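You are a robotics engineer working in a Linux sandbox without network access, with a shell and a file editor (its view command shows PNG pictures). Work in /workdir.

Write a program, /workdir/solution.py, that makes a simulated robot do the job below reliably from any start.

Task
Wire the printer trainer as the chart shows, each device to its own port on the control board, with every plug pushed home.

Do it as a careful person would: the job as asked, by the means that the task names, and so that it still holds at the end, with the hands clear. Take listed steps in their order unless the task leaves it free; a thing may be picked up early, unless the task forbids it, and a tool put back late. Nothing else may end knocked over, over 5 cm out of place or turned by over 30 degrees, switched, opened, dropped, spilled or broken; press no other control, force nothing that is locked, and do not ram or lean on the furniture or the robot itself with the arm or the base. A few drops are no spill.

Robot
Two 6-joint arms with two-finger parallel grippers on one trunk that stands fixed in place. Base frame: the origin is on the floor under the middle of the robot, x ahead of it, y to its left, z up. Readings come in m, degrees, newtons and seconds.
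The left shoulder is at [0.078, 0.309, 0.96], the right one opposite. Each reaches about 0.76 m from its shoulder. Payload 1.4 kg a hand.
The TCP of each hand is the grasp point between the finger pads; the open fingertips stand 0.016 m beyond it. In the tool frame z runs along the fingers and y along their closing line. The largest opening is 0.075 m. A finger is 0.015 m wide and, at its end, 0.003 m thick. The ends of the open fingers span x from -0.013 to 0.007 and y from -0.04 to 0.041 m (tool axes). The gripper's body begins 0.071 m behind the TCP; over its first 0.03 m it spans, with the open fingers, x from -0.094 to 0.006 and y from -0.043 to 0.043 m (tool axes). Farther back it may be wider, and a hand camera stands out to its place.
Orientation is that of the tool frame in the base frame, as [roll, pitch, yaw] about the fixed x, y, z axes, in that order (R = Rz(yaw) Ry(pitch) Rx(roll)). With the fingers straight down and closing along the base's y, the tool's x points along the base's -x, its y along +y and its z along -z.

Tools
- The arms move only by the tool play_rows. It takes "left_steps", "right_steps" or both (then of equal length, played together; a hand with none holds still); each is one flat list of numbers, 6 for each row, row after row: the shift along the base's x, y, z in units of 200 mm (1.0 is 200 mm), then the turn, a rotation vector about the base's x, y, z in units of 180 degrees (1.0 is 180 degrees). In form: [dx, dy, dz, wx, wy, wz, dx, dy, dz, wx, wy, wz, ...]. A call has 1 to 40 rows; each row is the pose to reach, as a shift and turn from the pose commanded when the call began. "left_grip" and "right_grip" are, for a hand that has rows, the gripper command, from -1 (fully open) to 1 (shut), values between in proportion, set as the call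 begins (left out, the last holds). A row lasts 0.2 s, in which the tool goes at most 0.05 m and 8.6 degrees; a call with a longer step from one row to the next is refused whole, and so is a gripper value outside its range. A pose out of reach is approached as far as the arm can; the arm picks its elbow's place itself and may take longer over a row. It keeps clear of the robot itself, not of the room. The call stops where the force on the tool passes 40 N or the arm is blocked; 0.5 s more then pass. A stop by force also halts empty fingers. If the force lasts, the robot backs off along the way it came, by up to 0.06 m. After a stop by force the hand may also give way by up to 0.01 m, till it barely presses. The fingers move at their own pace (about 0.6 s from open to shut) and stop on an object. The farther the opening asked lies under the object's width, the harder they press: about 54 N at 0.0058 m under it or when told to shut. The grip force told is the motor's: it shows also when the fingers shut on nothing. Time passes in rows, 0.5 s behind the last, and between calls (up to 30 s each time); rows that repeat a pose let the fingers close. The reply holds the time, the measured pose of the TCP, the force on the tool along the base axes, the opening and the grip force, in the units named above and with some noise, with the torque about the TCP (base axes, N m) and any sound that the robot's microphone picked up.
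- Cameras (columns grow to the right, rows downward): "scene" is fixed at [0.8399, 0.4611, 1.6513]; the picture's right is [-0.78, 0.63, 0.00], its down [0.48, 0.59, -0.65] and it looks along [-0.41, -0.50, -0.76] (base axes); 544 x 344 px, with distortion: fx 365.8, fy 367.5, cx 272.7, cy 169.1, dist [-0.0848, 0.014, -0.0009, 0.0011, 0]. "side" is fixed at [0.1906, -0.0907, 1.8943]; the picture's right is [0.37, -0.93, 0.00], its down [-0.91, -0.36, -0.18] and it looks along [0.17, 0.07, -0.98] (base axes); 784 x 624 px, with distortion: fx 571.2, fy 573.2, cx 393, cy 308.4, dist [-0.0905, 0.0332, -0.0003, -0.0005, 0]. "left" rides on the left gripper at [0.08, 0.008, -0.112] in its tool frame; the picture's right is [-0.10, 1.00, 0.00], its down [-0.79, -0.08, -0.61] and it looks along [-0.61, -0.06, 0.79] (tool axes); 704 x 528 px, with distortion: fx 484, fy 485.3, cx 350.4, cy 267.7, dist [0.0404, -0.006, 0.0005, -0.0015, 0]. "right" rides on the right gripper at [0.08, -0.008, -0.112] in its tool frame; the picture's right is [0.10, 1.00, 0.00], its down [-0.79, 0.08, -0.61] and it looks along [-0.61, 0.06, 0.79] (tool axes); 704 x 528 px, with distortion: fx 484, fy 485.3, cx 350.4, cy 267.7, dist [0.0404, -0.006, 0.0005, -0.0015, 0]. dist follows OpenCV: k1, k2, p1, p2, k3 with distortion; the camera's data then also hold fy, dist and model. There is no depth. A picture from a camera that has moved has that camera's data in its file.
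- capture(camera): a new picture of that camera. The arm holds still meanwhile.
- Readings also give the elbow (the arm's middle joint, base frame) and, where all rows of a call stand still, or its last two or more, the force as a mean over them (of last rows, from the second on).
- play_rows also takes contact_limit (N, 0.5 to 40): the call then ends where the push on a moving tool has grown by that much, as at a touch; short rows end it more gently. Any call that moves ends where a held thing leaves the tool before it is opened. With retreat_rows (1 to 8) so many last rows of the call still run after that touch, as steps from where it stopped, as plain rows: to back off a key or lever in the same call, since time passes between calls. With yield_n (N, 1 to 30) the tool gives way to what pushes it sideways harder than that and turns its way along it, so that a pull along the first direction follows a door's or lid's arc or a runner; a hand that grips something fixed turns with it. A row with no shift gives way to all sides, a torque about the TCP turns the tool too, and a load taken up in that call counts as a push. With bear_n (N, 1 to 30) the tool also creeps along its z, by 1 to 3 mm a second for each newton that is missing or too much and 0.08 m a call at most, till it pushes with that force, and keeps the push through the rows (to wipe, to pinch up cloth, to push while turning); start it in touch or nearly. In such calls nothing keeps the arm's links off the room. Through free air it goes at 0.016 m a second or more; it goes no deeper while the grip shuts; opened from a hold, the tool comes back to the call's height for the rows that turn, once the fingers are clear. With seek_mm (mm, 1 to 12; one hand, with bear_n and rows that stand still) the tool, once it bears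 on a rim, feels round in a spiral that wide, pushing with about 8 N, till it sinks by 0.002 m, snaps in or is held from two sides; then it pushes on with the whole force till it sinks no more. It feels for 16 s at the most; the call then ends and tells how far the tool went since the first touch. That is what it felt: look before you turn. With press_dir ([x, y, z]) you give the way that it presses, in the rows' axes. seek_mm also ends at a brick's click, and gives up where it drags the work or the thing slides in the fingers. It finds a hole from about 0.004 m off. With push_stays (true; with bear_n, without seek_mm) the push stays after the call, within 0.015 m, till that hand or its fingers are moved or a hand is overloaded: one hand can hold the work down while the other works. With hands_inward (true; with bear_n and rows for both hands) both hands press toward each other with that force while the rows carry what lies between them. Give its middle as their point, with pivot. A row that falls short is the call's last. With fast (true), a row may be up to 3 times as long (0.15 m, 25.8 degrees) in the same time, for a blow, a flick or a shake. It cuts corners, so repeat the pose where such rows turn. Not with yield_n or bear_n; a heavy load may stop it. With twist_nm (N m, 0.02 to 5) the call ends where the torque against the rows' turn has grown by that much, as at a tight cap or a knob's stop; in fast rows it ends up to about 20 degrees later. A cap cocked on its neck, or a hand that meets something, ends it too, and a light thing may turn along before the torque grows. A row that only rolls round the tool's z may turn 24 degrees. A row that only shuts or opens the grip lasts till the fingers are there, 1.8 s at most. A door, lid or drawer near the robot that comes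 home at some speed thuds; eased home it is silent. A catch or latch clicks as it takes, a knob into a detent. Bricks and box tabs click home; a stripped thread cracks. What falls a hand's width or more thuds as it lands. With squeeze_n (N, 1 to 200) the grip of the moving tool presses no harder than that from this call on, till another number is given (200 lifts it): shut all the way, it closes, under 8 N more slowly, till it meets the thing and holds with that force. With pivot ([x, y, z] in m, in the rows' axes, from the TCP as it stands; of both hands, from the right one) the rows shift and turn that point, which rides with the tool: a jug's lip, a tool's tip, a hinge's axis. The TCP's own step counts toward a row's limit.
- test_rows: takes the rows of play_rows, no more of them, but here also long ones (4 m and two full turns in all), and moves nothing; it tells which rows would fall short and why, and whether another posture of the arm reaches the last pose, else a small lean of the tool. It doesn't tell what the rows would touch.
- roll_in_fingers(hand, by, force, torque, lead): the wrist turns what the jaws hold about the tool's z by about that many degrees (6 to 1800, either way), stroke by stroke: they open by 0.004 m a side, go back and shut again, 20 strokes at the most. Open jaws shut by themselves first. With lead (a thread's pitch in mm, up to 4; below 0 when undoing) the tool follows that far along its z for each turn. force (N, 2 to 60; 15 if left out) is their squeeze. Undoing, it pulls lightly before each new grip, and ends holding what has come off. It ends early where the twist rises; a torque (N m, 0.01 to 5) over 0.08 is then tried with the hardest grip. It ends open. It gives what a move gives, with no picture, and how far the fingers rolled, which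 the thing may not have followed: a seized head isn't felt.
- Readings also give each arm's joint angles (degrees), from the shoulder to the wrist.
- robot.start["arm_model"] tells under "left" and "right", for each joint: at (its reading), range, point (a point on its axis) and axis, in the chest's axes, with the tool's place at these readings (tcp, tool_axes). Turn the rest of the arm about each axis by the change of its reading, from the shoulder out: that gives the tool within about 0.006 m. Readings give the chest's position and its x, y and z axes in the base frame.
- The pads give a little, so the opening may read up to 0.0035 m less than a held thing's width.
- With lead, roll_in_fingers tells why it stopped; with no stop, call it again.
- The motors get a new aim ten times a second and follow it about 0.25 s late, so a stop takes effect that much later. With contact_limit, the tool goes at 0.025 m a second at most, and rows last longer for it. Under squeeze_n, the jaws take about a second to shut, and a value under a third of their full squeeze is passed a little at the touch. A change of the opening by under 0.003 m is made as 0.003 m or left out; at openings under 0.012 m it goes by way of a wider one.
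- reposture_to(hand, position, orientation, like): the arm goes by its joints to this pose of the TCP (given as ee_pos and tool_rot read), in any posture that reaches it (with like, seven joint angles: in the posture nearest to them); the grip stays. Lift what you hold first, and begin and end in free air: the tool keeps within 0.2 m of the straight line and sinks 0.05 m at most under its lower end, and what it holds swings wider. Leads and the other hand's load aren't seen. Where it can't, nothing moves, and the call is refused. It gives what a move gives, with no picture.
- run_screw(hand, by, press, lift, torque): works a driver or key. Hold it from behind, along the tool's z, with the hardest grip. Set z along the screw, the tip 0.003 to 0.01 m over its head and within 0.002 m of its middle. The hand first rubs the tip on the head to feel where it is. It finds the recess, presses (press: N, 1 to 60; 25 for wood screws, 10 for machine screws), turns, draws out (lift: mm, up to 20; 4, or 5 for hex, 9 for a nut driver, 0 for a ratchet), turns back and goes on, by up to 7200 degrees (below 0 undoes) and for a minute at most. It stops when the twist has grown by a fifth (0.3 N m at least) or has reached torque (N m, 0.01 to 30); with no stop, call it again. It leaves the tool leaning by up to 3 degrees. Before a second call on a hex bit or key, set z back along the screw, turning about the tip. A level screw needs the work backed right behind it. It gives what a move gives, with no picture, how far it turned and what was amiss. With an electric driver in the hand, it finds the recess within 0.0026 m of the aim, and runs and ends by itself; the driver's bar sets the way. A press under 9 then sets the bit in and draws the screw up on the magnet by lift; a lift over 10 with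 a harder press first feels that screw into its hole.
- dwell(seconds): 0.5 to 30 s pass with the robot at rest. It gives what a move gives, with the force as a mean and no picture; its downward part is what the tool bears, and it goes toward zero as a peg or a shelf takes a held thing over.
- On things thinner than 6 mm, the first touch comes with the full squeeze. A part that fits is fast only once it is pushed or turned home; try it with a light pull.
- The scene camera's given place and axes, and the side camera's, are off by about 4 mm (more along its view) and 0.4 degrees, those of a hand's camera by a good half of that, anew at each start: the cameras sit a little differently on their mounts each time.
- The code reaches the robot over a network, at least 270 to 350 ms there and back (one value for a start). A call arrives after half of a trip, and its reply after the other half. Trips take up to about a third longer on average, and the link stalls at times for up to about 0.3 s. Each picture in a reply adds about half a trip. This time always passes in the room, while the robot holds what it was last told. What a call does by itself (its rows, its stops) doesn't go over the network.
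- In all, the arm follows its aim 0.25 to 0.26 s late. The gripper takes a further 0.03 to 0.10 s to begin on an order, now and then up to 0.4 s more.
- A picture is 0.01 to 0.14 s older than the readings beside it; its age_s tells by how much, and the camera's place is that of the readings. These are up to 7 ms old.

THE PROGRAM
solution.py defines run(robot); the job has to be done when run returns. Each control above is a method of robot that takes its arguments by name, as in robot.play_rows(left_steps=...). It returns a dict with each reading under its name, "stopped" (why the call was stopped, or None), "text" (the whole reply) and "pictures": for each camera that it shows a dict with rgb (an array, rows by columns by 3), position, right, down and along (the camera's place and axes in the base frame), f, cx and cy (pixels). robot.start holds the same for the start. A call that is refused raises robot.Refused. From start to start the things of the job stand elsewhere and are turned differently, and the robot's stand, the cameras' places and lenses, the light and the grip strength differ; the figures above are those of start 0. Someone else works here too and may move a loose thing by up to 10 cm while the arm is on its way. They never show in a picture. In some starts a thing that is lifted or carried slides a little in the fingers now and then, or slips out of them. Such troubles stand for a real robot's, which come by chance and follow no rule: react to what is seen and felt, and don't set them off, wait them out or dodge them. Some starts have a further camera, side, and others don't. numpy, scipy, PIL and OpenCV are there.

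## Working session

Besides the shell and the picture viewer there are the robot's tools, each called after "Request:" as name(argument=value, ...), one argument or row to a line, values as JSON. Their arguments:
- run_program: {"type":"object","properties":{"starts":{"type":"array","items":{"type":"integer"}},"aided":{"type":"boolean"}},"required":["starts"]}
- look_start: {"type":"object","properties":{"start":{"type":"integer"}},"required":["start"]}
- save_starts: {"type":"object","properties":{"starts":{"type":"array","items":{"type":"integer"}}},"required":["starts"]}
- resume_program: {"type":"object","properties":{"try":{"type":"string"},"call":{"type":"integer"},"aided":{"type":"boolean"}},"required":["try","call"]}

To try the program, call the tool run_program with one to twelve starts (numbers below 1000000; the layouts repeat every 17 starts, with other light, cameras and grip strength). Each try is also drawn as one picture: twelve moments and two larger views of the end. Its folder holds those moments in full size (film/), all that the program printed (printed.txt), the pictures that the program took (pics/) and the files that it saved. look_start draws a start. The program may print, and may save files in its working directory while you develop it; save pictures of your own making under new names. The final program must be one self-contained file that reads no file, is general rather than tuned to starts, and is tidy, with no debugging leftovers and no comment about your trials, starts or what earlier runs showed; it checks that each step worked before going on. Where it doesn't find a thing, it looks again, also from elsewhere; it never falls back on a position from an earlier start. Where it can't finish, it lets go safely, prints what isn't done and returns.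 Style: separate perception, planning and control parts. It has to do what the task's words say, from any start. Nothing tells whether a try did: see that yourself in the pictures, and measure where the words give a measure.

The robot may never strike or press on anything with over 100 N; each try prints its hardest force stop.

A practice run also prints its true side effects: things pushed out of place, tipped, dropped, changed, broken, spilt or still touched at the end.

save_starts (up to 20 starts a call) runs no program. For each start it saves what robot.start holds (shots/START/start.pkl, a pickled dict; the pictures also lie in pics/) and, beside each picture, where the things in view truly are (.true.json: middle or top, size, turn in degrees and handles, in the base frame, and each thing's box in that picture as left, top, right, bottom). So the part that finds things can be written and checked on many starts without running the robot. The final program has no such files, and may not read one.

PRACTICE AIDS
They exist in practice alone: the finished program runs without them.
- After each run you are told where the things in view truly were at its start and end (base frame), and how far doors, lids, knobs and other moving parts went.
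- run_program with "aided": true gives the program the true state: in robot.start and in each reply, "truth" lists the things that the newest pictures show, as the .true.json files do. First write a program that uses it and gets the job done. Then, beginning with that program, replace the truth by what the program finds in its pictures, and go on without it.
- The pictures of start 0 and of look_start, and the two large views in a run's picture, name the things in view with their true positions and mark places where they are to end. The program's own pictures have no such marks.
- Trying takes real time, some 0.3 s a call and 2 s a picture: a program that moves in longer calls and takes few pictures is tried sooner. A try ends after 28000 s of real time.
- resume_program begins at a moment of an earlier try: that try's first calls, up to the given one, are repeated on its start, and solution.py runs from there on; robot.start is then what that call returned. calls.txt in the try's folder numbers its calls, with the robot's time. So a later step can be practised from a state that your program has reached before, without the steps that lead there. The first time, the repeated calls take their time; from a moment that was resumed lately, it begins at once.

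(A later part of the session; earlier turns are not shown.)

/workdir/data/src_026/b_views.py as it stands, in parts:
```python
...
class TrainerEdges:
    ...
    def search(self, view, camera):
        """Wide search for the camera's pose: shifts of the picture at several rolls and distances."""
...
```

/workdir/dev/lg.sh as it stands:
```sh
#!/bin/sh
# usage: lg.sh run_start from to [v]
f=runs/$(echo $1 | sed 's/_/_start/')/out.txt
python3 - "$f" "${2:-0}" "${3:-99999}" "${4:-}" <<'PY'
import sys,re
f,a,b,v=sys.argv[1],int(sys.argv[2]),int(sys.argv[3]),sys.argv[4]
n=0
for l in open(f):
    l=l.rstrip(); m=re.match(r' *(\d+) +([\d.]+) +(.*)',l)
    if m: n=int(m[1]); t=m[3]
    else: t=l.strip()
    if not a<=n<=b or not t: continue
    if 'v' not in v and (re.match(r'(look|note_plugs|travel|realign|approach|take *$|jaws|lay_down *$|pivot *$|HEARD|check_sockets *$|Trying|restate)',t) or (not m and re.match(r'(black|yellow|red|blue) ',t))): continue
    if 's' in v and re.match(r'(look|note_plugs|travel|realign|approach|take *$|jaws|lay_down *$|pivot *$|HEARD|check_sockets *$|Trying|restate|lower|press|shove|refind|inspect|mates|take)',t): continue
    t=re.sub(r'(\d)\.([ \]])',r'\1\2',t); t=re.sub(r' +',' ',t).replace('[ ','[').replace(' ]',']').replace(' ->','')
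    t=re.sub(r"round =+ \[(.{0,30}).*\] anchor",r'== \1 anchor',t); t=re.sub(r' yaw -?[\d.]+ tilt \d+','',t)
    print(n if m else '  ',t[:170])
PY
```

Request:
run_program(
  starts=[0,1,2,3,4,5,6,7,8,9,10,11],
  aided=true,
)

```text
start 0: the program ran to its end; ended at 385 s after 133 calls; force stops 0; side effects: lead z b is still touched; picture: runs/027_start0/film.png
truly, at the start (base frame, m): black lead middle [0.337, 0.077, 0.743]; black plug middle [0.322, -0.02, 0.746], turned -177.0 degrees; black plug middle [0.362, -0.018, 0.746], turned -177.0 degrees; black lead middle [0.347, -0.504, 0.743]; black plug middle [0.368, -0.407, 0.746], turned -23.0 degrees; black plug middle [0.405, -0.423, 0.746], turned -23.0 degrees; black lead middle [0.469, 0.168, 0.743]; black plug middle [0.435, 0.076, 0.746], turned 171.0 degrees; black plug middle [0.474, 0.069, 0.746], turned 171.0 degrees; black lead middle [0.491, -0.567, 0.744]; black plug middle [0.472, -0.47, 0.746], turned 0.0 degrees; black plug middle [0.512, -0.47, 0.746], turned 0.0 degrees; yellow lead middle [0.568, 0.162, 0.743]; yellow plug middle [0.515, 0.079, 0.746], turned 159.0 degrees; yellow plug middle [0.552, 0.065, 0.746], turned 159.0 degrees; blue lead middle [0.535, -0.504, 0.743]
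truly, at the end (base frame, m): black lead middle [0.337, 0.077, 0.743]; black plug middle [0.322, -0.02, 0.746], turned -177.0 degrees; black plug middle [0.362, -0.018, 0.746], turned -177.0 degrees; black lead middle [0.347, -0.504, 0.743]; black plug middle [0.368, -0.407, 0.746], turned -23.0 degrees; black plug middle [0.405, -0.423, 0.746], turned -23.0 degrees; black lead middle [0.42, 0.092, 0.811]; black plug middle [0.373, 0.023, 0.75], turned 163.0 degrees; black plug middle [0.44, 0.018, 0.76], turned -180.0 degrees; black lead middle [0.491, -0.567, 0.744]; black plug middle [0.472, -0.47, 0.746], turned 0.0 degrees; black plug middle [0.512, -0.47, 0.746], turned 0.0 degrees; yellow lead middle [0.568, 0.162, 0.743]; yellow plug middle [0.515, 0.079, 0.746], turned 159.0 degrees; yellow plug middle [0.552, 0.065, 0.746], turned 159.0 degrees; blue lead middle [0.535, -0.504, 0.743]

start 1: the program ran to its end; ended at 381 s after 142 calls; force stops 0; side effects: lead z b is still touched; lead z is still touched; picture: runs/027_start1/film.png
truly, at the start (base frame, m): black lead middle [0.338, 0.299, 0.743]; black plug middle [0.32, 0.202, 0.746], turned -179.0 degrees; black plug middle [0.36, 0.203, 0.746], turned -179.0 degrees; black lead middle [0.392, -0.315, 0.744]; black plug middle [0.334, -0.232, 0.746], turned 24.0 degrees; black plug middle [0.371, -0.22, 0.746], turned 25.0 degrees; black lead middle [0.475, 0.341, 0.743]; black plug middle [0.439, 0.249, 0.746], turned 171.0 degrees; black plug middle [0.479, 0.243, 0.746], turned 171.0 degrees; black lead middle [0.461, -0.313, 0.744]; black plug middle [0.465, -0.214, 0.746], turned -13.0 degrees; black plug middle [0.504, -0.223, 0.746], turned -14.0 degrees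; yellow lead middle [0.545, 0.345, 0.743]; yellow plug middle [0.518, 0.251, 0.746], turned 176.0 degrees; yellow plug middle [0.558, 0.248, 0.746], turned 176.0 degrees; blue lead middle [0.543, -0.365, 0.743]
truly, at the end (base frame, m): black lead middle [0.338, 0.299, 0.743]; black plug middle [0.32, 0.202, 0.746], turned -179.0 degrees; black plug middle [0.36, 0.203, 0.746], turned -179.0 degrees; black lead middle [0.392, -0.315, 0.744]; black plug middle [0.334, -0.232, 0.746], turned 24.0 degrees; black plug middle [0.371, -0.22, 0.746], turned 25.0 degrees; black lead middle [0.501, 0.093, 0.851]; black plug middle [0.454, 0.13, 0.784], turned 1.0 degrees; black plug middle [0.492, 0.055, 0.768], turned -90.0 degrees; black lead middle [0.461, -0.313, 0.744]; black plug middle [0.465, -0.214, 0.746], turned -13.0 degrees; black plug middle [0.504, -0.223, 0.746], turned -14.0 degrees; yellow lead middle [0.545, 0.345, 0.743]; yellow plug middle [0.518, 0.251, 0.746], turned 176.0 degrees; yellow plug middle [0.558, 0.248, 0.746], turned 176.0 degrees; blue lead middle [0.543, -0.365, 0.743]

start 2: the program ran to its end; ended at 353 s after 133 calls; force stops 0; side effects: lead x a is still touched; lead x is still touched; picture: runs/027_start2/film.png
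truly, at the start (base frame, m): black lead middle [0.285, 0.134, 0.743]; black plug middle [0.261, 0.038, 0.746], turned 178.0 degrees; black plug middle [0.301, 0.036, 0.746], turned 178.0 degrees; black lead middle [0.303, -0.628, 0.744]; black plug middle [0.293, -0.53, 0.746], turned -7.0 degrees; black plug middle [0.333, -0.532, 0.746], turned -7.0 degrees; black lead middle [0.387, 0.15, 0.744]; black plug middle [0.346, 0.06, 0.746], turned 166.0 degrees; black plug middle [0.382, 0.051, 0.746], turned 168.0 degrees; black lead middle [0.292, -0.573, 0.743]; black plug middle [0.274, -0.476, 0.746], turned -1.0 degrees; black plug middle [0.314, -0.476, 0.746], turned -1.0 degrees; yellow lead middle [0.433, 0.14, 0.744]; yellow plug middle [0.43, 0.04, 0.746], turned -172.0 degrees; yellow plug middle [0.469, 0.05, 0.746], turned -171.0 degrees; blue lead middle [0.463, -0.626, 0.743]
truly, at the end (base frame, m): black lead middle [0.356, -0.017, 0.808]; black plug middle [0.291, -0.022, 0.767], turned -180.0 degrees; black plug middle [0.354, -0.12, 0.784], turned -179.0 degrees; black lead middle [0.303, -0.628, 0.744]; black plug middle [0.293, -0.53, 0.746], turned -7.0 degrees; black plug middle [0.333, -0.532, 0.746], turned -7.0 degrees; black lead middle [0.387, 0.15, 0.744]; black plug middle [0.346, 0.06, 0.746], turned 166.0 degrees; black plug middle [0.382, 0.051, 0.746], turned 168.0 degrees; black lead middle [0.292, -0.573, 0.743]; black plug middle [0.274, -0.476, 0.746], turned -1.0 degrees; black plug middle [0.314, -0.476, 0.746], turned -1.0 degrees; yellow lead middle [0.433, 0.14, 0.744]; yellow plug middle [0.43, 0.04, 0.746], turned -172.0 degrees; yellow plug middle [0.469, 0.05, 0.746], turned -171.0 degrees; blue lead middle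 [0.463, -0.626, 0.743]

start 3: the program ran to its end; ended at 313 s after 119 calls; force stops 0; side effects: none; picture: runs/027_start3/film.png
truly, at the start (base frame, m): black lead middle [0.325, 0.096, 0.745]; black plug middle [0.244, 0.041, 0.746], turned 139.0 degrees; black plug middle [0.274, 0.01, 0.746], turned 140.0 degrees; black lead middle [0.381, -0.656, 0.743]; black plug middle [0.356, -0.561, 0.746], turned 3.0 degrees; black plug middle [0.392, -0.558, 0.746], turned 5.0 degrees; black lead middle [0.352, 0.151, 0.744]; black plug middle [0.347, 0.054, 0.746], turned -169.0 degrees; black plug middle [0.389, 0.058, 0.747], turned -168.0 degrees; black lead middle [0.317, -0.562, 0.743]; black plug middle [0.323, -0.463, 0.746], turned -15.0 degrees; black plug middle [0.362, -0.474, 0.746], turned -15.0 degrees; yellow lead middle [0.431, 0.086, 0.743]; yellow plug middle [0.423, -0.013, 0.746], turned -173.0 degrees; yellow plug middle [0.463, -0.007, 0.746], turned -173.0 degrees; blue lead middle [0.51, -0.604, 0.743]
truly, at the end (base frame, m): black lead middle [0.303, 0.074, 0.759]; black plug middle [0.234, 0.011, 0.75], turned -137.0 degrees; black plug middle [0.267, -0.017, 0.748], turned 118.0 degrees; black lead middle [0.381, -0.656, 0.743]; black plug middle [0.356, -0.561, 0.746], turned 3.0 degrees; black plug middle [0.392, -0.558, 0.746], turned 5.0 degrees; black lead middle [0.331, -0.042, 0.784]; black plug middle [0.354, -0.12, 0.784], turned 180.0 degrees; black plug middle [0.438, -0.03, 0.747], turned -100.0 degrees; black lead middle [0.317, -0.562, 0.743]; black plug middle [0.323, -0.463, 0.746], turned -15.0 degrees; black plug middle [0.362, -0.474, 0.746], turned -15.0 degrees; yellow lead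 middle [0.434, 0.086, 0.743]; yellow plug middle [0.446, -0.007, 0.746], turned -158.0 degrees; yellow plug middle [0.463, -0.007, 0.746], turned -173.0 degrees; blue lead middle [0.51, -0.604, 0.743]

start 4: the program did not end by itself; ended at 120 s after 39 calls; force stops 0; side effects: none; picture: runs/027_start4/film.png
truly, at the start (base frame, m): black lead middle [0.287, 0.069, 0.743]; black plug middle [0.297, -0.029, 0.746], turned -162.0 degrees; black plug middle [0.336, -0.016, 0.746], turned -162.0 degrees; black lead middle [0.404, -0.57, 0.743]; black plug middle [0.345, -0.491, 0.746], turned 25.0 degrees; black plug middle [0.381, -0.474, 0.746], turned 25.0 degrees; black lead middle [0.36, 0.148, 0.743]; black plug middle [0.367, 0.05, 0.746], turned -164.0 degrees; black plug middle [0.406, 0.06, 0.746], turned -164.0 degrees; black lead middle [0.472, -0.567, 0.743]; black plug middle [0.435, -0.475, 0.746], turned 10.0 degrees; black plug middle [0.474, -0.468, 0.746], turned 10.0 degrees; yellow lead middle [0.454, 0.145, 0.743]; yellow plug middle [0.471, 0.048, 0.746], turned -158.0 degrees; yellow plug middle [0.508, 0.063, 0.746], turned -158.0 degrees; blue lead middle [0.557, -0.557, 0.743]
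truly, at the end (base frame, m): black lead middle [0.287, 0.069, 0.743]; black plug middle [0.297, -0.029, 0.746], turned -162.0 degrees; black plug middle [0.336, -0.016, 0.746], turned -162.0 degrees; black lead middle [0.404, -0.57, 0.743]; black plug middle [0.345, -0.491, 0.746], turned 25.0 degrees; black plug middle [0.381, -0.474, 0.746], turned 25.0 degrees; black lead middle [0.36, 0.148, 0.743]; black plug middle [0.367, 0.05, 0.746], turned -164.0 degrees; black plug middle [0.406, 0.06, 0.746], turned -164.0 degrees; black lead middle [0.472, -0.567, 0.743]; black plug middle [0.435, -0.475, 0.746], turned 10.0 degrees; black plug middle [0.474, -0.468, 0.746], turned 10.0 degrees; yellow lead middle [0.454, 0.145, 0.743]; yellow plug middle [0.471, 0.048, 0.746], turned -158.0 degrees; yellow plug middle [0.508, 0.063, 0.746], turned -158.0 degrees; blue lead middle [0.557, -0.557, 0.743]

start 5: the program ran to its end; ended at 364 s after 128 calls; force stops 0; side effects: none; picture: runs/027_start5/film.png
truly, at the start (base frame, m): black lead middle [0.362, 0.26, 0.743]; black plug middle [0.347, 0.162, 0.746], turned -176.0 degrees; black plug middle [0.387, 0.165, 0.746], turned -176.0 degrees; black lead middle [0.418, -0.485, 0.744]; black plug middle [0.371, -0.398, 0.746], turned 19.0 degrees; black plug middle [0.404, -0.386, 0.746], turned 15.0 degrees; black lead middle [0.393, 0.183, 0.744]; black plug middle [0.394, 0.085, 0.746], turned -167.0 degrees; black plug middle [0.433, 0.092, 0.746], turned -167.0 degrees; black lead middle [0.467, -0.477, 0.744]; black plug middle [0.472, -0.375, 0.746], turned -10.0 degrees; black plug middle [0.509, -0.391, 0.746], turned -10.0 degrees; yellow lead middle [0.488, 0.172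, 0.743]; yellow plug middle [0.516, 0.078, 0.746], turned -152.0 degrees; yellow plug middle [0.552, 0.097, 0.746], turned -152.0 degrees; blue lead middle [0.573, -0.483, 0.743]
truly, at the end (base frame, m): black lead middle [0.363, 0.26, 0.743]; black plug middle [0.347, 0.162, 0.746], turned -176.0 degrees; black plug middle [0.397, 0.165, 0.746], turned -172.0 degrees; black lead middle [0.418, -0.485, 0.744]; black plug middle [0.371, -0.398, 0.746], turned 19.0 degrees; black plug middle [0.404, -0.386, 0.746], turned 15.0 degrees; black lead middle [0.506, -0.058, 0.813]; black plug middle [0.497, 0.041, 0.764], turned 3.0 degrees; black plug middle [0.454, -0.02, 0.784], turned 1.0 degrees; black lead middle [0.467, -0.477, 0.744]; black plug middle [0.472, -0.375, 0.746], turned -10.0 degrees; black plug middle [0.509, -0.391, 0.746], turned -10.0 degrees; yellow lead middle [0.488, 0.172, 0.743]; yellow plug middle [0.516, 0.078, 0.746], turned -152.0 degrees; yellow plug middle [0.552, 0.097, 0.746], turned -152.0 degrees; blue lead middle [0.573, -0.483, 0.743]

start 6: the program ran to its end; ended at 341 s after 143 calls; force stops 0; side effects: lead z b is still touched; lead z is still touched; picture: runs/027_start6/film.png
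truly, at the start (base frame, m): black lead middle [0.24, 0.237, 0.743]; black plug middle [0.251, 0.139, 0.746], turned -162.0 degrees; black plug middle [0.289, 0.152, 0.746], turned -162.0 degrees; black lead middle [0.272, -0.455, 0.743]; black plug middle [0.28, -0.356, 0.746], turned -16.0 degrees; black plug middle [0.318, -0.367, 0.746], turned -16.0 degrees; black lead middle [0.401, 0.3, 0.743]; black plug middle [0.343, 0.224, 0.746], turned 156.0 degrees; black plug middle [0.375, 0.203, 0.746], turned 156.0 degrees; black lead middle [0.403, -0.466, 0.743]; black plug middle [0.363, -0.375, 0.746], turned 13.0 degrees; black plug middle [0.402, -0.367, 0.746], turned 13.0 degrees; yellow lead middle [0.441, 0.315, 0.745]; yellow plug middle [0.455, 0.217, 0.746], turned -164.0 degrees; yellow plug middle [0.471, 0.226, 0.746], turned -173.0 degrees; blue lead middle [0.558, -0.472, 0.743]
truly, at the end (base frame, m): black lead middle [0.24, 0.237, 0.743]; black plug middle [0.251, 0.139, 0.746], turned -162.0 degrees; black plug middle [0.289, 0.152, 0.746], turned -162.0 degrees; black lead middle [0.272, -0.455, 0.743]; black plug middle [0.28, -0.356, 0.746], turned -16.0 degrees; black plug middle [0.318, -0.367, 0.746], turned -16.0 degrees; black lead middle [0.363, 0.017, 0.834]; black plug middle [0.41, 0.061, 0.763], turned -32.0 degrees; black plug middle [0.356, 0.038, 0.799], turned 1.0 degrees; black lead middle [0.403, -0.466, 0.743]; black plug middle [0.363, -0.375, 0.746], turned 13.0 degrees; black plug middle [0.402, -0.367, 0.746], turned 13.0 degrees; yellow lead middle [0.453, 0.317, 0.743]; yellow plug middle [0.456, 0.22, 0.746], turned -169.0 degrees; yellow plug middle [0.473, 0.223, 0.746], turned -177.0 degrees; blue lead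 middle [0.558, -0.472, 0.743]

start 7: the program ran to its end; ended at 370 s after 126 calls; force stops 1, the hardest at 40 N; side effects: none; picture: runs/027_start7/film.png
truly, at the start (base frame, m): black lead middle [0.345, 0.255, 0.743]; black plug middle [0.34, 0.156, 0.746], turned -171.0 degrees; black plug middle [0.38, 0.162, 0.746], turned -171.0 degrees; black lead middle [0.415, -0.405, 0.743]; black plug middle [0.35, -0.33, 0.746], turned 29.0 degrees; black plug middle [0.385, -0.31, 0.746], turned 29.0 degrees; black lead middle [0.423, 0.307, 0.743]; black plug middle [0.424, 0.205, 0.746], turned -173.0 degrees; black plug middle [0.456, 0.219, 0.746], turned -172.0 degrees; black lead middle [0.501, -0.438, 0.744]; black plug middle [0.48, -0.336, 0.746], turned 2.0 degrees; black plug middle [0.523, -0.346, 0.746], turned 5.0 degrees; yellow lead middle [0.501, 0.289, 0.743]; yellow plug middle [0.509, 0.193, 0.746], turned -163.0 degrees; yellow plug middle [0.548, 0.201, 0.746], turned -163.0 degrees; blue lead middle [0.553, -0.465, 0.744]
truly, at the end (base frame, m): black lead middle [0.444, -0.052, 0.82]; black plug middle [0.545, -0.052, 0.762], turned -77.0 degrees; black plug middle [0.454, 0.03, 0.784], turned 0.0 degrees; black lead middle [0.415, -0.405, 0.743]; black plug middle [0.35, -0.33, 0.746], turned 29.0 degrees; black plug middle [0.385, -0.31, 0.746], turned 29.0 degrees; black lead middle [0.423, 0.307, 0.743]; black plug middle [0.424, 0.205, 0.746], turned -173.0 degrees; black plug middle [0.456, 0.219, 0.746], turned -172.0 degrees; black lead middle [0.501, -0.438, 0.744]; black plug middle [0.48, -0.336, 0.746], turned 2.0 degrees; black plug middle [0.523, -0.346, 0.746], turned 5.0 degrees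; yellow lead middle [0.501, 0.289, 0.743]; yellow plug middle [0.509, 0.193, 0.746], turned -163.0 degrees; yellow plug middle [0.548, 0.201, 0.746], turned -163.0 degrees; blue lead middle [0.553, -0.465, 0.744]

start 8: the program ran to its end; ended at 317 s after 114 calls; force stops 0; side effects: lead z b is still touched; lead z is still touched; picture: runs/027_start8/film.png
truly, at the start (base frame, m): black lead middle [0.287, 0.216, 0.743]; black plug middle [0.267, 0.119, 0.746], turned -180.0 degrees; black plug middle [0.307, 0.119, 0.746], turned -180.0 degrees; black lead middle [0.229, -0.546, 0.743]; black plug middle [0.228, -0.447, 0.746], turned -11.0 degrees; black plug middle [0.267, -0.455, 0.746], turned -11.0 degrees; black lead middle [0.342, 0.125, 0.743]; black plug middle [0.316, 0.03, 0.746], turned 178.0 degrees; black plug middle [0.356, 0.029, 0.746], turned 178.0 degrees; black lead middle [0.428, -0.526, 0.743]; black plug middle [0.385, -0.437, 0.746], turned 14.0 degrees; black plug middle [0.424, -0.427, 0.746], turned 14.0 degrees; yellow lead middle [0.449, 0.139, 0.743]; yellow plug middle [0.398, 0.055, 0.746], turned 160.0 degrees; yellow plug middle [0.435, 0.041, 0.746], turned 160.0 degrees; blue lead middle [0.531, -0.566, 0.743]
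truly, at the end (base frame, m): black lead middle [0.287, 0.216, 0.743]; black plug middle [0.267, 0.119, 0.746], turned -180.0 degrees; black plug middle [0.307, 0.119, 0.746], turned -180.0 degrees; black lead middle [0.229, -0.546, 0.743]; black plug middle [0.228, -0.447, 0.746], turned -11.0 degrees; black plug middle [0.267, -0.455, 0.746], turned -11.0 degrees; black lead middle [0.337, -0.101, 0.825]; black plug middle [0.347, -0.026, 0.763], turned 163.0 degrees; black plug middle [0.359, -0.152, 0.784], turned 179.0 degrees; black lead middle [0.428, -0.526, 0.743]; black plug middle [0.385, -0.437, 0.746], turned 14.0 degrees; black plug middle [0.424, -0.427, 0.746], turned 14.0 degrees; yellow lead middle [0.449, 0.139, 0.743]; yellow plug middle [0.398, 0.055, 0.746], turned 160.0 degrees; yellow plug middle [0.435, 0.041, 0.746], turned 160.0 degrees; blue lead middle [0.531, -0.566, 0.743]

start 9: the program ran to its end; ended at 359 s after 150 calls; force stops 0; side effects: lead x b is still touched; picture: runs/027_start9/film.png
truly, at the start (base frame, m): black lead middle [0.265, 0.123, 0.743]; black plug middle [0.25, 0.026, 0.746], turned -177.0 degrees; black plug middle [0.29, 0.028, 0.746], turned -177.0 degrees; black lead middle [0.237, -0.544, 0.743]; black plug middle [0.249, -0.445, 0.746], turned -19.0 degrees; black plug middle [0.287, -0.458, 0.746], turned -19.0 degrees; black lead middle [0.384, 0.143, 0.743]; black plug middle [0.343, 0.05, 0.746], turned 163.0 degrees; black plug middle [0.365, 0.054, 0.746], turned 152.0 degrees; black lead middle [0.403, -0.566, 0.743]; black plug middle [0.364, -0.475, 0.746], turned 11.0 degrees; black plug middle [0.403, -0.467, 0.746], turned 11.0 degrees; yellow lead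 middle [0.444, 0.108, 0.744]; yellow plug middle [0.426, 0.013, 0.746], turned -179.0 degrees; yellow plug middle [0.459, 0.01, 0.746], turned 179.0 degrees; blue lead middle [0.663, -0.543, 0.743]
truly, at the end (base frame, m): black lead middle [0.378, 0.079, 0.776]; black plug middle [0.311, 0.001, 0.749], turned 150.0 degrees; black plug middle [0.393, -0.018, 0.776], turned -179.0 degrees; black lead middle [0.237, -0.544, 0.743]; black plug middle [0.249, -0.445, 0.746], turned -19.0 degrees; black plug middle [0.287, -0.458, 0.746], turned -19.0 degrees; black lead middle [0.384, 0.143, 0.743]; black plug middle [0.343, 0.05, 0.746], turned 163.0 degrees; black plug middle [0.365, 0.054, 0.746], turned 152.0 degrees; black lead middle [0.403, -0.566, 0.743]; black plug middle [0.364, -0.475, 0.746], turned 11.0 degrees; black plug middle [0.403, -0.467, 0.746], turned 11.0 degrees; yellow lead middle [0.444, 0.108, 0.744]; yellow plug middle [0.424, 0.012, 0.746], turned 180.0 degrees; yellow plug middle [0.459, 0.01, 0.746], turned 178.0 degrees; blue lead middle [0.663, -0.543, 0.743]

start 10: the program did not end by itself; ended at 119 s after 41 calls; force stops 1, the hardest at 40 N; side effects: none; picture: runs/027_start10/film.png
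truly, at the start (base frame, m): black lead middle [0.381, 0.106, 0.743]; black plug middle [0.347, 0.013, 0.746], turned 169.0 degrees; black plug middle [0.379, 0.009, 0.746], turned 169.0 degrees; black lead middle [0.318, -0.542, 0.743]; black plug middle [0.33, -0.444, 0.746], turned -18.0 degrees; black plug middle [0.368, -0.456, 0.746], turned -18.0 degrees; black lead middle [0.442, 0.086, 0.744]; black plug middle [0.438, -0.013, 0.746], turned -171.0 degrees; black plug middle [0.476, -0.006, 0.746], turned -170.0 degrees; black lead middle [0.449, -0.582, 0.743]; black plug middle [0.441, -0.484, 0.746], turned -7.0 degrees; black plug middle [0.481, -0.488, 0.746], turned -7.0 degrees; yellow lead middle [0.55, 0.106, 0.743]; yellow plug middle [0.517, 0.013, 0.746], turned 172.0 degrees; yellow plug middle [0.557, 0.007, 0.746], turned 172.0 degrees; blue lead middle [0.551, -0.568, 0.743]
truly, at the end (base frame, m): black lead middle [0.381, 0.106, 0.743]; black plug middle [0.347, 0.013, 0.746], turned 169.0 degrees; black plug middle [0.379, 0.009, 0.746], turned 169.0 degrees; black lead middle [0.318, -0.542, 0.743]; black plug middle [0.33, -0.444, 0.746], turned -18.0 degrees; black plug middle [0.368, -0.456, 0.746], turned -18.0 degrees; black lead middle [0.442, 0.086, 0.744]; black plug middle [0.438, -0.013, 0.746], turned -171.0 degrees; black plug middle [0.476, -0.006, 0.746], turned -170.0 degrees; black lead middle [0.449, -0.582, 0.743]; black plug middle [0.441, -0.484, 0.746], turned -7.0 degrees; black plug middle [0.481, -0.488, 0.746], turned -7.0 degrees; yellow lead middle [0.55, 0.106, 0.743]; yellow plug middle [0.517, 0.013, 0.746], turned 172.0 degrees; yellow plug middle [0.557, 0.007, 0.746], turned 172.0 degrees; blue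 lead middle [0.551, -0.568, 0.743]

start 11: the program ran to its end; ended at 362 s after 127 calls; force stops 0; side effects: lead x b is still touched; picture: runs/027_start11/film.png
truly, at the start (base frame, m): black lead middle [0.354, 0.249, 0.743]; black plug middle [0.3, 0.167, 0.746], turned 159.0 degrees; black plug middle [0.337, 0.152, 0.746], turned 159.0 degrees; black lead middle [0.297, -0.516, 0.743]; black plug middle [0.329, -0.422, 0.746], turned -30.0 degrees; black plug middle [0.363, -0.442, 0.746], turned -30.0 degrees; black lead middle [0.316, 0.173, 0.747]; black plug middle [0.325, 0.078, 0.746], turned -165.0 degrees; black plug middle [0.364, 0.088, 0.746], turned -165.0 degrees; black lead middle [0.392, -0.46, 0.743]; black plug middle [0.396, -0.36, 0.746], turned -17.0 degrees; black plug middle [0.434, -0.371, 0.746], turned -17.0 degrees; yellow lead middle [0.442, 0.202, 0.743]; yellow plug middle [0.461, 0.106, 0.746], turned -157.0 degrees; yellow plug middle [0.498, 0.121, 0.746], turned -157.0 degrees; blue lead middle [0.594, -0.443, 0.743]
truly, at the end (base frame, m): black lead middle [0.477, 0.123, 0.754]; black plug middle [0.364, 0.151, 0.746], turned 85.0 degrees; black plug middle [0.422, 0.032, 0.782], turned 130.0 degrees; black lead middle [0.297, -0.516, 0.743]; black plug middle [0.329, -0.422, 0.746], turned -30.0 degrees; black plug middle [0.363, -0.442, 0.746], turned -30.0 degrees; black lead middle [0.474, -0.177, 0.761]; black plug middle [0.507, -0.325, 0.76], turned 171.0 degrees; black plug middle [0.512, -0.023, 0.758], turned -1.0 degrees; black lead middle [0.392, -0.46, 0.743]; black plug middle [0.434, -0.371, 0.746], turned -17.0 degrees; yellow lead middle [0.442, 0.202, 0.743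]; yellow plug middle [0.461, 0.106, 0.746], turned -157.0 degrees; yellow plug middle [0.498, 0.121, 0.746], turned -157.0 degrees; blue lead middle [0.594, -0.443, 0.743]; blue plug middle [0.602, -0.344, 0.746], turned -16.0 degrees
```

```bash
cd /workdir; cat /tmp/top.txt | cut -c1-110 | head -24; tail -qn1 runs/027_start*/out.txt | cut -c1-80; cat runs/027_start4/printed.txt | tail -3; grep -h KEYS runs/027_start*/out.txt | cut -c1-200 | sort | uniq | head -12
```

```text
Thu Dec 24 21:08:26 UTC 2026
               total        used        free      shared  buff/cache   available
Mem:            3984         951        2945          13         316        3032
%CPU   RSS CMD
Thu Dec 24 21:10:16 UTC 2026
               total        used        free      shared  buff/cache   available
Mem:            3984        3624         270          13         318         360
%CPU   RSS CMD
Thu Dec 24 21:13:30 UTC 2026
               total        used        free      shared  buff/cache   available
Mem:            3984        3570         480          13         115         414
%CPU   RSS CMD
 133  384.9            end, cpu 51 real 601
 142  380.6              end, cpu 57 real 604
                      blue [  17. -233.    6.] [92.  1.  1.] q2.50/4 [no truth] 
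 127  362.0      end, cpu 52 real 600
 133  353.1            end, cpu 60 real 601
 119  313.2      end, cpu 51 real 602
                      blue [ 119. -222.    6.] [88.  1. -4.] q3.45/4 [no truth] 
 128  362.7      end, cpu 65 real 600
 143  341.1              end, cpu 45 real 602
 126  369.4        end, cpu 74 real 607
 114  316.9              end, cpu 47 real 602
 150  358.4          end, cpu 54 real 604
   KEYS {"left joints allow a turn about the tool's z of": '[120.0, -110.0]'}
   KEYS {"left joints allow a turn about the tool's z of": '[140.0, -100.0]'}
   KEYS {"left joints allow a turn about the tool's z of": '[150.0, -90.0]'}
   KEYS {"left joints allow a turn about the tool's z of": '[160.0, -80.0]'}
   KEYS {"left joints allow a turn about the tool's z of": '[170.0, -60.0]'}
   KEYS {"left joints allow a turn about the tool's z of": '[30.0, -10.0]'}
   KEYS {"left joints allow a turn about the tool's z of": '[30.0, -60.0]'}
   KEYS {"left joints allow a turn about the tool's z of": '[40.0, -30.0]'}
   KEYS {"left joints allow a turn about the tool's z of": '[50.0, -190.0]'}
   KEYS {'heard': 'snap', 'stops so far': '1', 'stopped in row 10 (left hand)': 'the arm was blocked; the commanded pose is now the measured one'}
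   KEYS {'heard': 'snap', 'stops so far': '1, the hardest at 40 N', 'stopped in row 9 (left hand)': 'the force on the tool passed its limit at 40 N (the readings are from after the stop); the commande
   KEYS {'heard': 'snap'}
```

```bash
cd /workdir; sed -n '1,/^def find_trainer/p' src/b_views.py; cat > dev/sum.py <<'E'
import sys,re,glob
# one line a round
for name in sys.argv[1:]:
  for f in sorted(glob.glob('/workdir/runs/'+(name.replace('_','_start') if '_' in name else name+'_start*')+'/out.txt'),key=lambda f:int(re.search(r'start(\d+)',f)[1])):
    print('##',f.split('/')[-2]); cur=''; n=0; t=0; looks=0
    for l in open(f):
        m=re.match(r' *(\d+) +([\d.]+) +(.*)',l)
        if not m:
            if '>>' in l: cur+=' STOP'
            elif l.startswith(('Not done','All plugs','Stopped','Traceback')) or 'Error' in l: cur+='\n'+l.strip()[:100]
            continue
        n,t,s=int(m[1]),float(m[2]),m[3]
        if s.startswith('round ='):
            if cur: print(cur)
            k=re.findall(r"'([^']+)'",s); cur='%d %s'%(n,k[0].replace('port ','p').replace(' MOTOR','M')+'+'*(len(k)>1)); looks=0
        elif s.startswith('look'): looks+=1
        elif s.startswith('choose_grasp'):
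            g=re.search(r'-> (\w)\w+ \[(.*?)\] cost ([\d.]+).*\] (-?\d+)\.\d( side)?',s); cur+=' v%d %s[%s] c%.0f t%s%s%s'%(looks,g[1].upper(),' '.join(g[2].replace('.','').split()),float(g[3]),g[4],'s'*bool(g[5]),' CABLE'*('CABLE' in s))
        elif s.startswith('pivot'): cur+=' P'
        elif s.startswith('gauge'): cur+=' g%s'%re.search(r'\] (-?\d+)\.\d',s)[1]
        elif s.startswith('sweep'): cur+=' sw'
        elif s.startswith('enter'): cur+=' e' if 'True' in s else ' E!'
        elif s.startswith('insert ->'): cur+=' =%s'%s.split('SEATED ')[1].replace('port ','p').replace(' MOTOR','M')
        elif s.startswith('lay_down ->'): cur+=' lay'
        elif s.startswith('HEARD') and ('pop' in s or 'thud' in s or 'crack' in s): cur+=' %s@%d'%(s[6:].upper(),n)
        elif s.startswith('!!') and 'was stopped' not in s: cur+=' !'+s[3:].replace('the plug ','').replace('the ','')[:38]
        elif s.startswith('check_sockets ->'): cur+=' chk%d'%s.count('*')
        elif s.startswith('end'): cur+='\n%d %.0f %s'%(n,t,s)
    print(cur)
E
python3 dev/sum.py 027 | grep -v -e Traceback -e RuntimeError -e '^ chk' -e 'end, cpu'
```

```text
# ==================================================================================== PERCEPTION
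# ---------------------------------------------------------------------------------------- pictures

class View:
    """A picture, rid of its distortion, and the pose of its camera (x right, y down, z along)."""

    def __init__(self, picture):
        self.lens = np.array([[picture['f'], 0, picture['cx']],
                              [0, picture.get('fy', picture['f']), picture['cy']], [0, 0, 1.0]])
        source = cv2.initUndistortRectifyMap(self.lens, np.array(picture.get('dist', np.zeros(5)), float), None,
                                             self.lens, picture['rgb'].shape[1::-1], cv2.CV_32FC1)
        self.rgb = cv2.remap(picture['rgb'], *source, cv2.INTER_CUBIC, borderMode=cv2.BORDER_REPLICATE)
        self.pose = pose(picture['position'], squared_up(np.c_[picture['right'], picture['down'], picture['along']]))
        self.clear = np.ones(self.rgb.shape[:2], bool)  # not hidden by the hand

    def project(self, points, camera=None):
        camera = self.pose if camera is None else camera
        return self.pixels((points - camera[:3, 3]) @ camera[:3, :3])

    def pixels(self, local):
        return local[..., :2] / np.maximum(local[..., 2:], 1e-3) * np.diag(self.lens)[:2] + self.lens[:2, 2]

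    def rays(self, pixels):
        flat = (pixels - self.lens[:2, 2]) / np.diag(self.lens)[:2]
        return unit(np.c_[flat, np.ones(len(flat))] @ self.pose[:3, :3].T)

    def at_height(self, pixels, height):
        rays = self.rays(pixels)
        return self.pose[:3, 3] + rays * ((height - self.pose[2, 3]) / np.minimum(rays[:, 2], -1e-3))[:, None]

    def outline(self, solids, camera=None, margin=0):
        """Mask of convex solids, each given by its corners."""
        mask = np.zeros(self.clear.shape, np.uint8)
        for solid in solids:
            pixels = np.clip(self.project(solid.reshape(-1, 3), camera), -5000, 5000)
            cv2.fillConvexPoly(mask, cv2.convexHull(np.round(pixels).astype(np.int32)), 1)
        return cv2.dilate(mask, np.ones((2 * margin + 1,) * 2, np.uint8)) > 0

    def mask_hand(self, mount, gap):
        fingers = [finger_sections(gap, side) for side in (-1, 1)]
        self.clear = ~self.outline([f[i:i + 2] for f in fingers for i in range(len(f) - 1)], mount, 7)
        self.clear[410:] = self.clear[:4] = self.clear[:, :6] = self.clear[:, -6:] = False


def sample(image, pixels, outside=0.0):
    """The image read between its pixels, for an array (..., 2) of places."""
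    flat = pixels.reshape(-1, 2).astype(np.float32)
    rows = np.resize(flat, (len(flat) // 1024 + 1, 1024, 2))
    values = cv2.remap(image.astype(np.float32, copy=False), rows, None, cv2.INTER_LINEAR,
                       borderValue=(outside,) * 4)
    return values.reshape((-1,) + image.shape[2:])[:len(flat)].reshape(pixels.shape[:-1] + image.shape[2:])


def blurred(image, sigma):
    return cv2.GaussianBlur(image.astype(np.float32), (0, 0), sigma)


# ---------------------------------------------------------------------------------------- trainer

def greenness(view):
    red, green, blue = np.moveaxis(blurred(view.rgb, 0.6), -1, 0) + 3
    return ramp(green / red, 1.25, 1.6) * ramp(green / blue, 1.1, 1.3)


def find_trainer(views):
## 027_start0
37 pX+ v2 L[-35 260 6] c5 t74 P g47 P g14 !insert this hand cannot get to its soc lay
100 pX+ v2 R[-85 185 19] c4 t93 P
## 027_start1
37 pX+ v2 L[-70 240 6] c3 t71 P g16 e =pX
90 XM v3 L[-22 149 24] c10 t-50s lay
114 XM v3 L[-159 30 8] c6 t79 P
## 027_start2
36 pX+ v2 R[-108 278 7] c3 t71 P g12 e =pX
96 XM v4 R[-180 194 12] c4 t54 P
## 027_start3
39 pX+ v2 R[-63 296 8] c4 t81 P g-9 E! g-9 e =pX
113 XM
## 027_start4
## 027_start5
36 pX+ v2 L[-77 233 7] c4 t65 P g29 e STOP =pX
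90 XM v3 R[-22 128 27] c5 t25s !refind is not where it was seen
104 XM v3 R[-19 146 27] c5 t66s !take fingers did not close on plug
123 XM
## 027_start6
36 pX+ v2 L[-35 294 6] c4 t71 P g-7 e e g-3 sw e sw
## 027_start7
36 pX+ v2 L[-130 253 6] c4 t65 P g22 e STOP =pX
91 XM v4 R[23 35 24] c4 t19s !take fingers did not close on plug
115 XM v5 R[34 38 22] c6 t25s
## 027_start8
36 pX+ v2 R[-54 220 6] c2 t82 P g31 e g2 e
## 027_start9
36 pX+ v2 R[-120 269 6] c3 t73 P g47 P g46 P g45 P lay
130 pX+ v2 R[30 195 19] c4 t76 P
## 027_start10
 STOP chk0
## 027_start11
36 pX+ v2 R[-135 219 7] c4 t87 P g45 P !gauge met no ground lay
98 pX+ v2 L[-119 286 7] c4 t73 P !shove a pose is out of reach
```

```bash
cd /workdir; sh dev/lg.sh 027_9 46 100 | cut -c1-125; echo; sh dev/lg.sh 027_3 50 85 | cut -c1-125; echo;  sh dev/lg.sh 027_8 50 114 | grep -E 'insp|gauge|sink|enter|push' | cut -c1-125; echo; sh dev/lg.sh 027_11 46 97 | cut -c1-125
```

```text
46 refind black [-123 271 6] [-87 2 -2] q0.73/ [err [-3.3 3.4 0.5]]
49 lower off [-1.1 -0.4 -0.9] F [-0.3 -3.2 4.3]
53 inspect hold [5.5 1.4 8.9] 63.3 q0.66 tip [-126.7 248.8 32.3] gap 15.9 [err [-2.3 1.5 3]]
53 take gap 15.9
57 inspect hold [5.2 1.5 8.8] 59.0 q0.79 tip [-122.1 211.7 9.2] gap 15.9 [err [-2.1 -0.2 3.3]]
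59 lower off [-1.1 -2.2 0.3] F [-1.3 -1.7 1.4]
61 shove 1.8 off [-1.2 2.9 -0.1] [90 -18 0] F [3.1 6 -3.4]
62 shove 2.3 off [-2 -14.9 1.8] [90 -7 0] F [-3.1 -3.3 1.5]
63 shove 0.5 off [1.6 -3.8 3.5] [90 -3 0] F [-2.6 -5.4 1]
64 shove 0.5 off [1.5 -3 4.3] [90 3 0] F [-2.9 -5.6 1.9]
72 inspect hold [1.5 2 14] 47.7 q0.62 tip [-90 221.7 22.8] gap 15.9 [err [-2.2 4.3 -2.4]]
72 gauge hold [1.5 2 14] 47.7
76 inspect hold [4.2 1.5 8.1] 47.6 q0.77 tip [-43.4 206.8 17.2] gap 15.9 [err [-1.4 0.8 3.6]]
79 lower off [-0.9 -1.7 0.4] F [-0.7 -0.9 2]
81 shove 1.8 off [-3.1 3.2 -1.8] [91 -6 0] F [2.4 6.1 -2.8]
82 shove 2.4 off [-0.9 3.5 3] [90 -4 1] F [-3.2 -1 1.7]
83 shove 3.1 off [-1.3 -5.1 2.2] [90 0 1] F [-3.2 -1.9 1.2]
84 shove 2.1 off [-1.9 -18 1.8] [90 6 1] F [-4.4 -5.5 1.3]
92 inspect hold [0.8 1.9 14.6] 46.7 q0.69 tip [-25.6 167.1 29.2] gap 15.9 [err [-0.5 3.2 -3.7]]
92 gauge hold [0.8 1.9 14.6] 46.7
96 inspect hold [1.1 1.8 14.1] 46.5 q0.76 tip [-0.1 211.5 11.2] gap 15.9 [err [-1.3 4.5 -2.3]]
98 lower off [0.4 -1 1.7] F [-0.6 -0.3 2.7]
100 shove 1.8 off [-1.6 -1 -1.8] [90 -4 -0] F [4.1 5.2 -0.5]

52 lower off [1 2 3.6] F [-5.1 -8.1 1.9]
56 inspect hold [3.9 0.3 12.1] 72.9 q0.68 tip [-65.2 273.7 24.3] gap 16.0 [err [-3.5 3 0.8]]
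56 take gap 16.0
60 inspect hold [5.2 0.2 11.4] 78.9 q0.76 tip [-74.7 204.6 11.2] gap 16.0 [err [-2.8 1.1 1.2]]
62 lower off [0.7 2.9 3.3] F [-0.5 -0.6 1.9]
64 shove 1.8 off [-1.5 7.3 3.7] [91 -35 -0] F [3.2 5.7 -3.8]
65 shove 2.6 off [-0.5 7.7 5.5] [91 -36 -1] F [-0.1 4.7 3.6]
66 shove 3.4 off [-0.6 6.8 4.6] [91 -36 -1] F [-0.9 4.1 2.6]
67 shove 4.2 off [0.3 5.1 3.2] [91 -36 -0] F [-0.9 4.4 2.3]
68 shove 5.0 off [0.4 0.4 0.3] [90 -35 -0] F [0 5 1.2]
69 shove 5.0 off [0.5 -1.5 0.3] [90 -22 0] F [-1.8 1.1 2.7]
70 shove 4.7 off [-0.2 -13.1 1.2] [90 -8 -0] F [-4.2 -1.6 1.5]
71 shove 2.7 off [2.3 -11 1.2] [90 3 -0] F [-4.4 -4.6 0.7]
79 inspect hold [-12.9 0.4 16.1] -10.3 q0.52 tip [-81 201.5 27.9] gap 16.0 [err [-3.1 -0.7 2.8]]
80 shove 0.0 off [-1.9 1.4 18.3] [90 3 -1] F [-1 0.5 10.3]
80 sink 31 True
82 inspect hold [-15.5 0.2 20] -9.9 G q0.57 tip [-80.7 203.7 23.8] gap 16.0 [err [-2.8 2.7 11.7]]
82 gauge hold [-15.5 0.2 20] -9.9 G

52 inspect hold [5.4 0.2 12.5] 80.0 q0.73 tip [-55.4 202.2 31.3] gap 15.8 [err [-2.8 1.1 -1.1]]
56 inspect hold [5.1 0.3 13.5] 73.6 q0.62 tip [-0.3 206.5 6.3] gap 15.8 [err [-3.1 3 1.2]]
72 inspect hold [-12.5 0.5 20] 29.5 q0.47 tip [-10.2 192.8 29.3] gap 15.8 [err [-0.8 3.2 0.6]]
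73 sink 32 True
75 inspect hold [-13.4 0.7 21.6] 31.0 G q0.50 tip [-10.4 193.3 27.9] gap 15.8 [err [-0.9 5.1 13]]
75 gauge hold [-13.4 0.7 21.6] 31.0 G
79 inspect hold [-13 0.7 22] 32.4 G q0.65 tip [-51.7 113.8 39.8] gap 15.8 [err [-0.4 4.6 -0.4]]
83 enter port X True [-2.3 -4.4 -5.8]
84 push_home MISS
90 inspect hold [-17.4 0.4 18.1] 6.3 q0.49 tip [-50.3 88 45.5] gap 16.1 [err [-0.9 5.3 1.1]]
94 inspect hold [-17.3 0.4 17.9] 4.1 q0.56 tip [-14.9 73.3 26.2] gap 16.1 [err [-0.6 5.9 0.6]]
95 sink 29 True
97 inspect hold [-12.7 0.2 11.1] 2.6 G q0.49 tip [-15.4 67.6 31.6] gap 16.1 [err [-2.1 -0.3 24]]
97 gauge hold [-12.7 0.2 11.1] 2.6 G
101 inspect hold [-12.7 0.3 10.9] 1.4 G q0.50 tip [-52.6 42 41.7] gap 16.1 [err [-1.2 -0.7 5.6]]
107 enter port Z True [1.8 3.9 -0.4]
   self.push_home(socket)
   File "solution.py", line 2215, in push_home
   arm.press(touching, tip, wiggle(pushes, 2 * (pushes[-1] > 3)))

46 refind black [-135 225 7] [-78 -2 2] q0.72/ [err [-0.4 7.4 0.7]]
50 lower off [2.3 2.8 4.7] F [-0.5 -3.2 4.3]
54 inspect hold [5.4 -0.8 14.2] 72.8 q0.74 tip [-127.4 202.5 25.8] gap 15.8 [err [-0.4 4.6 1.6]]
54 take gap 15.8
58 inspect hold [4.8 -1 15.5] 79.1 q0.72 tip [-110.4 158.8 24] gap 15.8 [err [0.4 7.2 1]]
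60 lower off [1.4 3.8 6.3] F [-1.3 -0.9 4.5]
62 shove 1.8 off [0.4 -5.5 2.4] [90 -33 -0] F [3.9 4 -1.9]
63 shove 0.8 off [1.8 -2.6 -1] [90 -23 -1] F [-5.2 -4 1.8]
64 shove 0.5 off [1 -5.7 -3.9] [90 -10 -0] F [-1.9 -5.3 1.2]
65 shove 0.5 off [0.4 -5.7 -3.1] [90 3 0] F [-4.5 -6.8 0.6]
72 inspect hold [-3 -0.6 21.7] 45.9 q0.58 tip [-153.9 143.4 18.8] gap 15.8 [err [-0.2 13.8 -7.1]]
72 gauge hold [-3 -0.6 21.7] 45.9
76 inspect hold [-1.7 -0.6 22.7] 62.1 q0.66 tip [-82.1 155.3 27] gap 15.8 [err [-0.2 12.6 -8.5]]
78 lower off [1.2 1.5 3.5] F [-1.3 -0.9 1.6]
80 shove 1.8 off [-5.2 -12.6 -2.3] [90 -17 0] F [5.9 5.2 -2.4]
81 shove 0.5 off [0.4 -5.8 -1.1] [90 -12 -0] F [-4.7 -4.9 0.6]
82 shove 0.5 off [0.6 -5.7 0.6] [90 -5 -0] F [-4.7 -7.1 1.3]
83 shove 0.5 off [1.1 -4.6 0.5] [90 2 -0] F [-5.8 -9 0.7]
90 inspect hold [-9 -1 33.1] 37.6 q0.52 tip [-18.2 119 17.2] gap 15.8 [no truth]
91 shove 0.0 off [0.6 1.3 2.3] [90 1 -1] F [-0.3 1 2.1]
91 sink 20 False
92 shove 0.0 off [0.8 0.8 2] [90 1 -1] F [0.6 0.4 2.1]
92 sink 18 False
92 !! gauge the plug met no ground
95 shove 0.0 off [0.9 -0.1 2.4] [-59 25 0] F [-0.6 0 2.5]
95 sink 11 False
```

```bash
cd /workdir; ls; wc -l src/*.py; ls runs | tail -20; free -m
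```

```text
data
dev
pics
runs
shots
solution.py
src
start0
   407 src/a_models.py
   246 src/b_views.py
   398 src/c_plugs.py
    84 src/d_cables.py
   431 src/e_planning.py
   224 src/f_control.py
   528 src/g_task.py
  2318 total
025_start4
025_start8
026_start0
026_start1
026_start10
026_start4
026_start5
026_start8
027_start0
027_start1
027_start10
027_start11
027_start2
027_start3
027_start4
027_start5
027_start6
027_start7
027_start8
027_start9
               total        used        free      shared  buff/cache   available
Mem:            3984         354        3542          13         310        3630
Swap:              0           0           0
```

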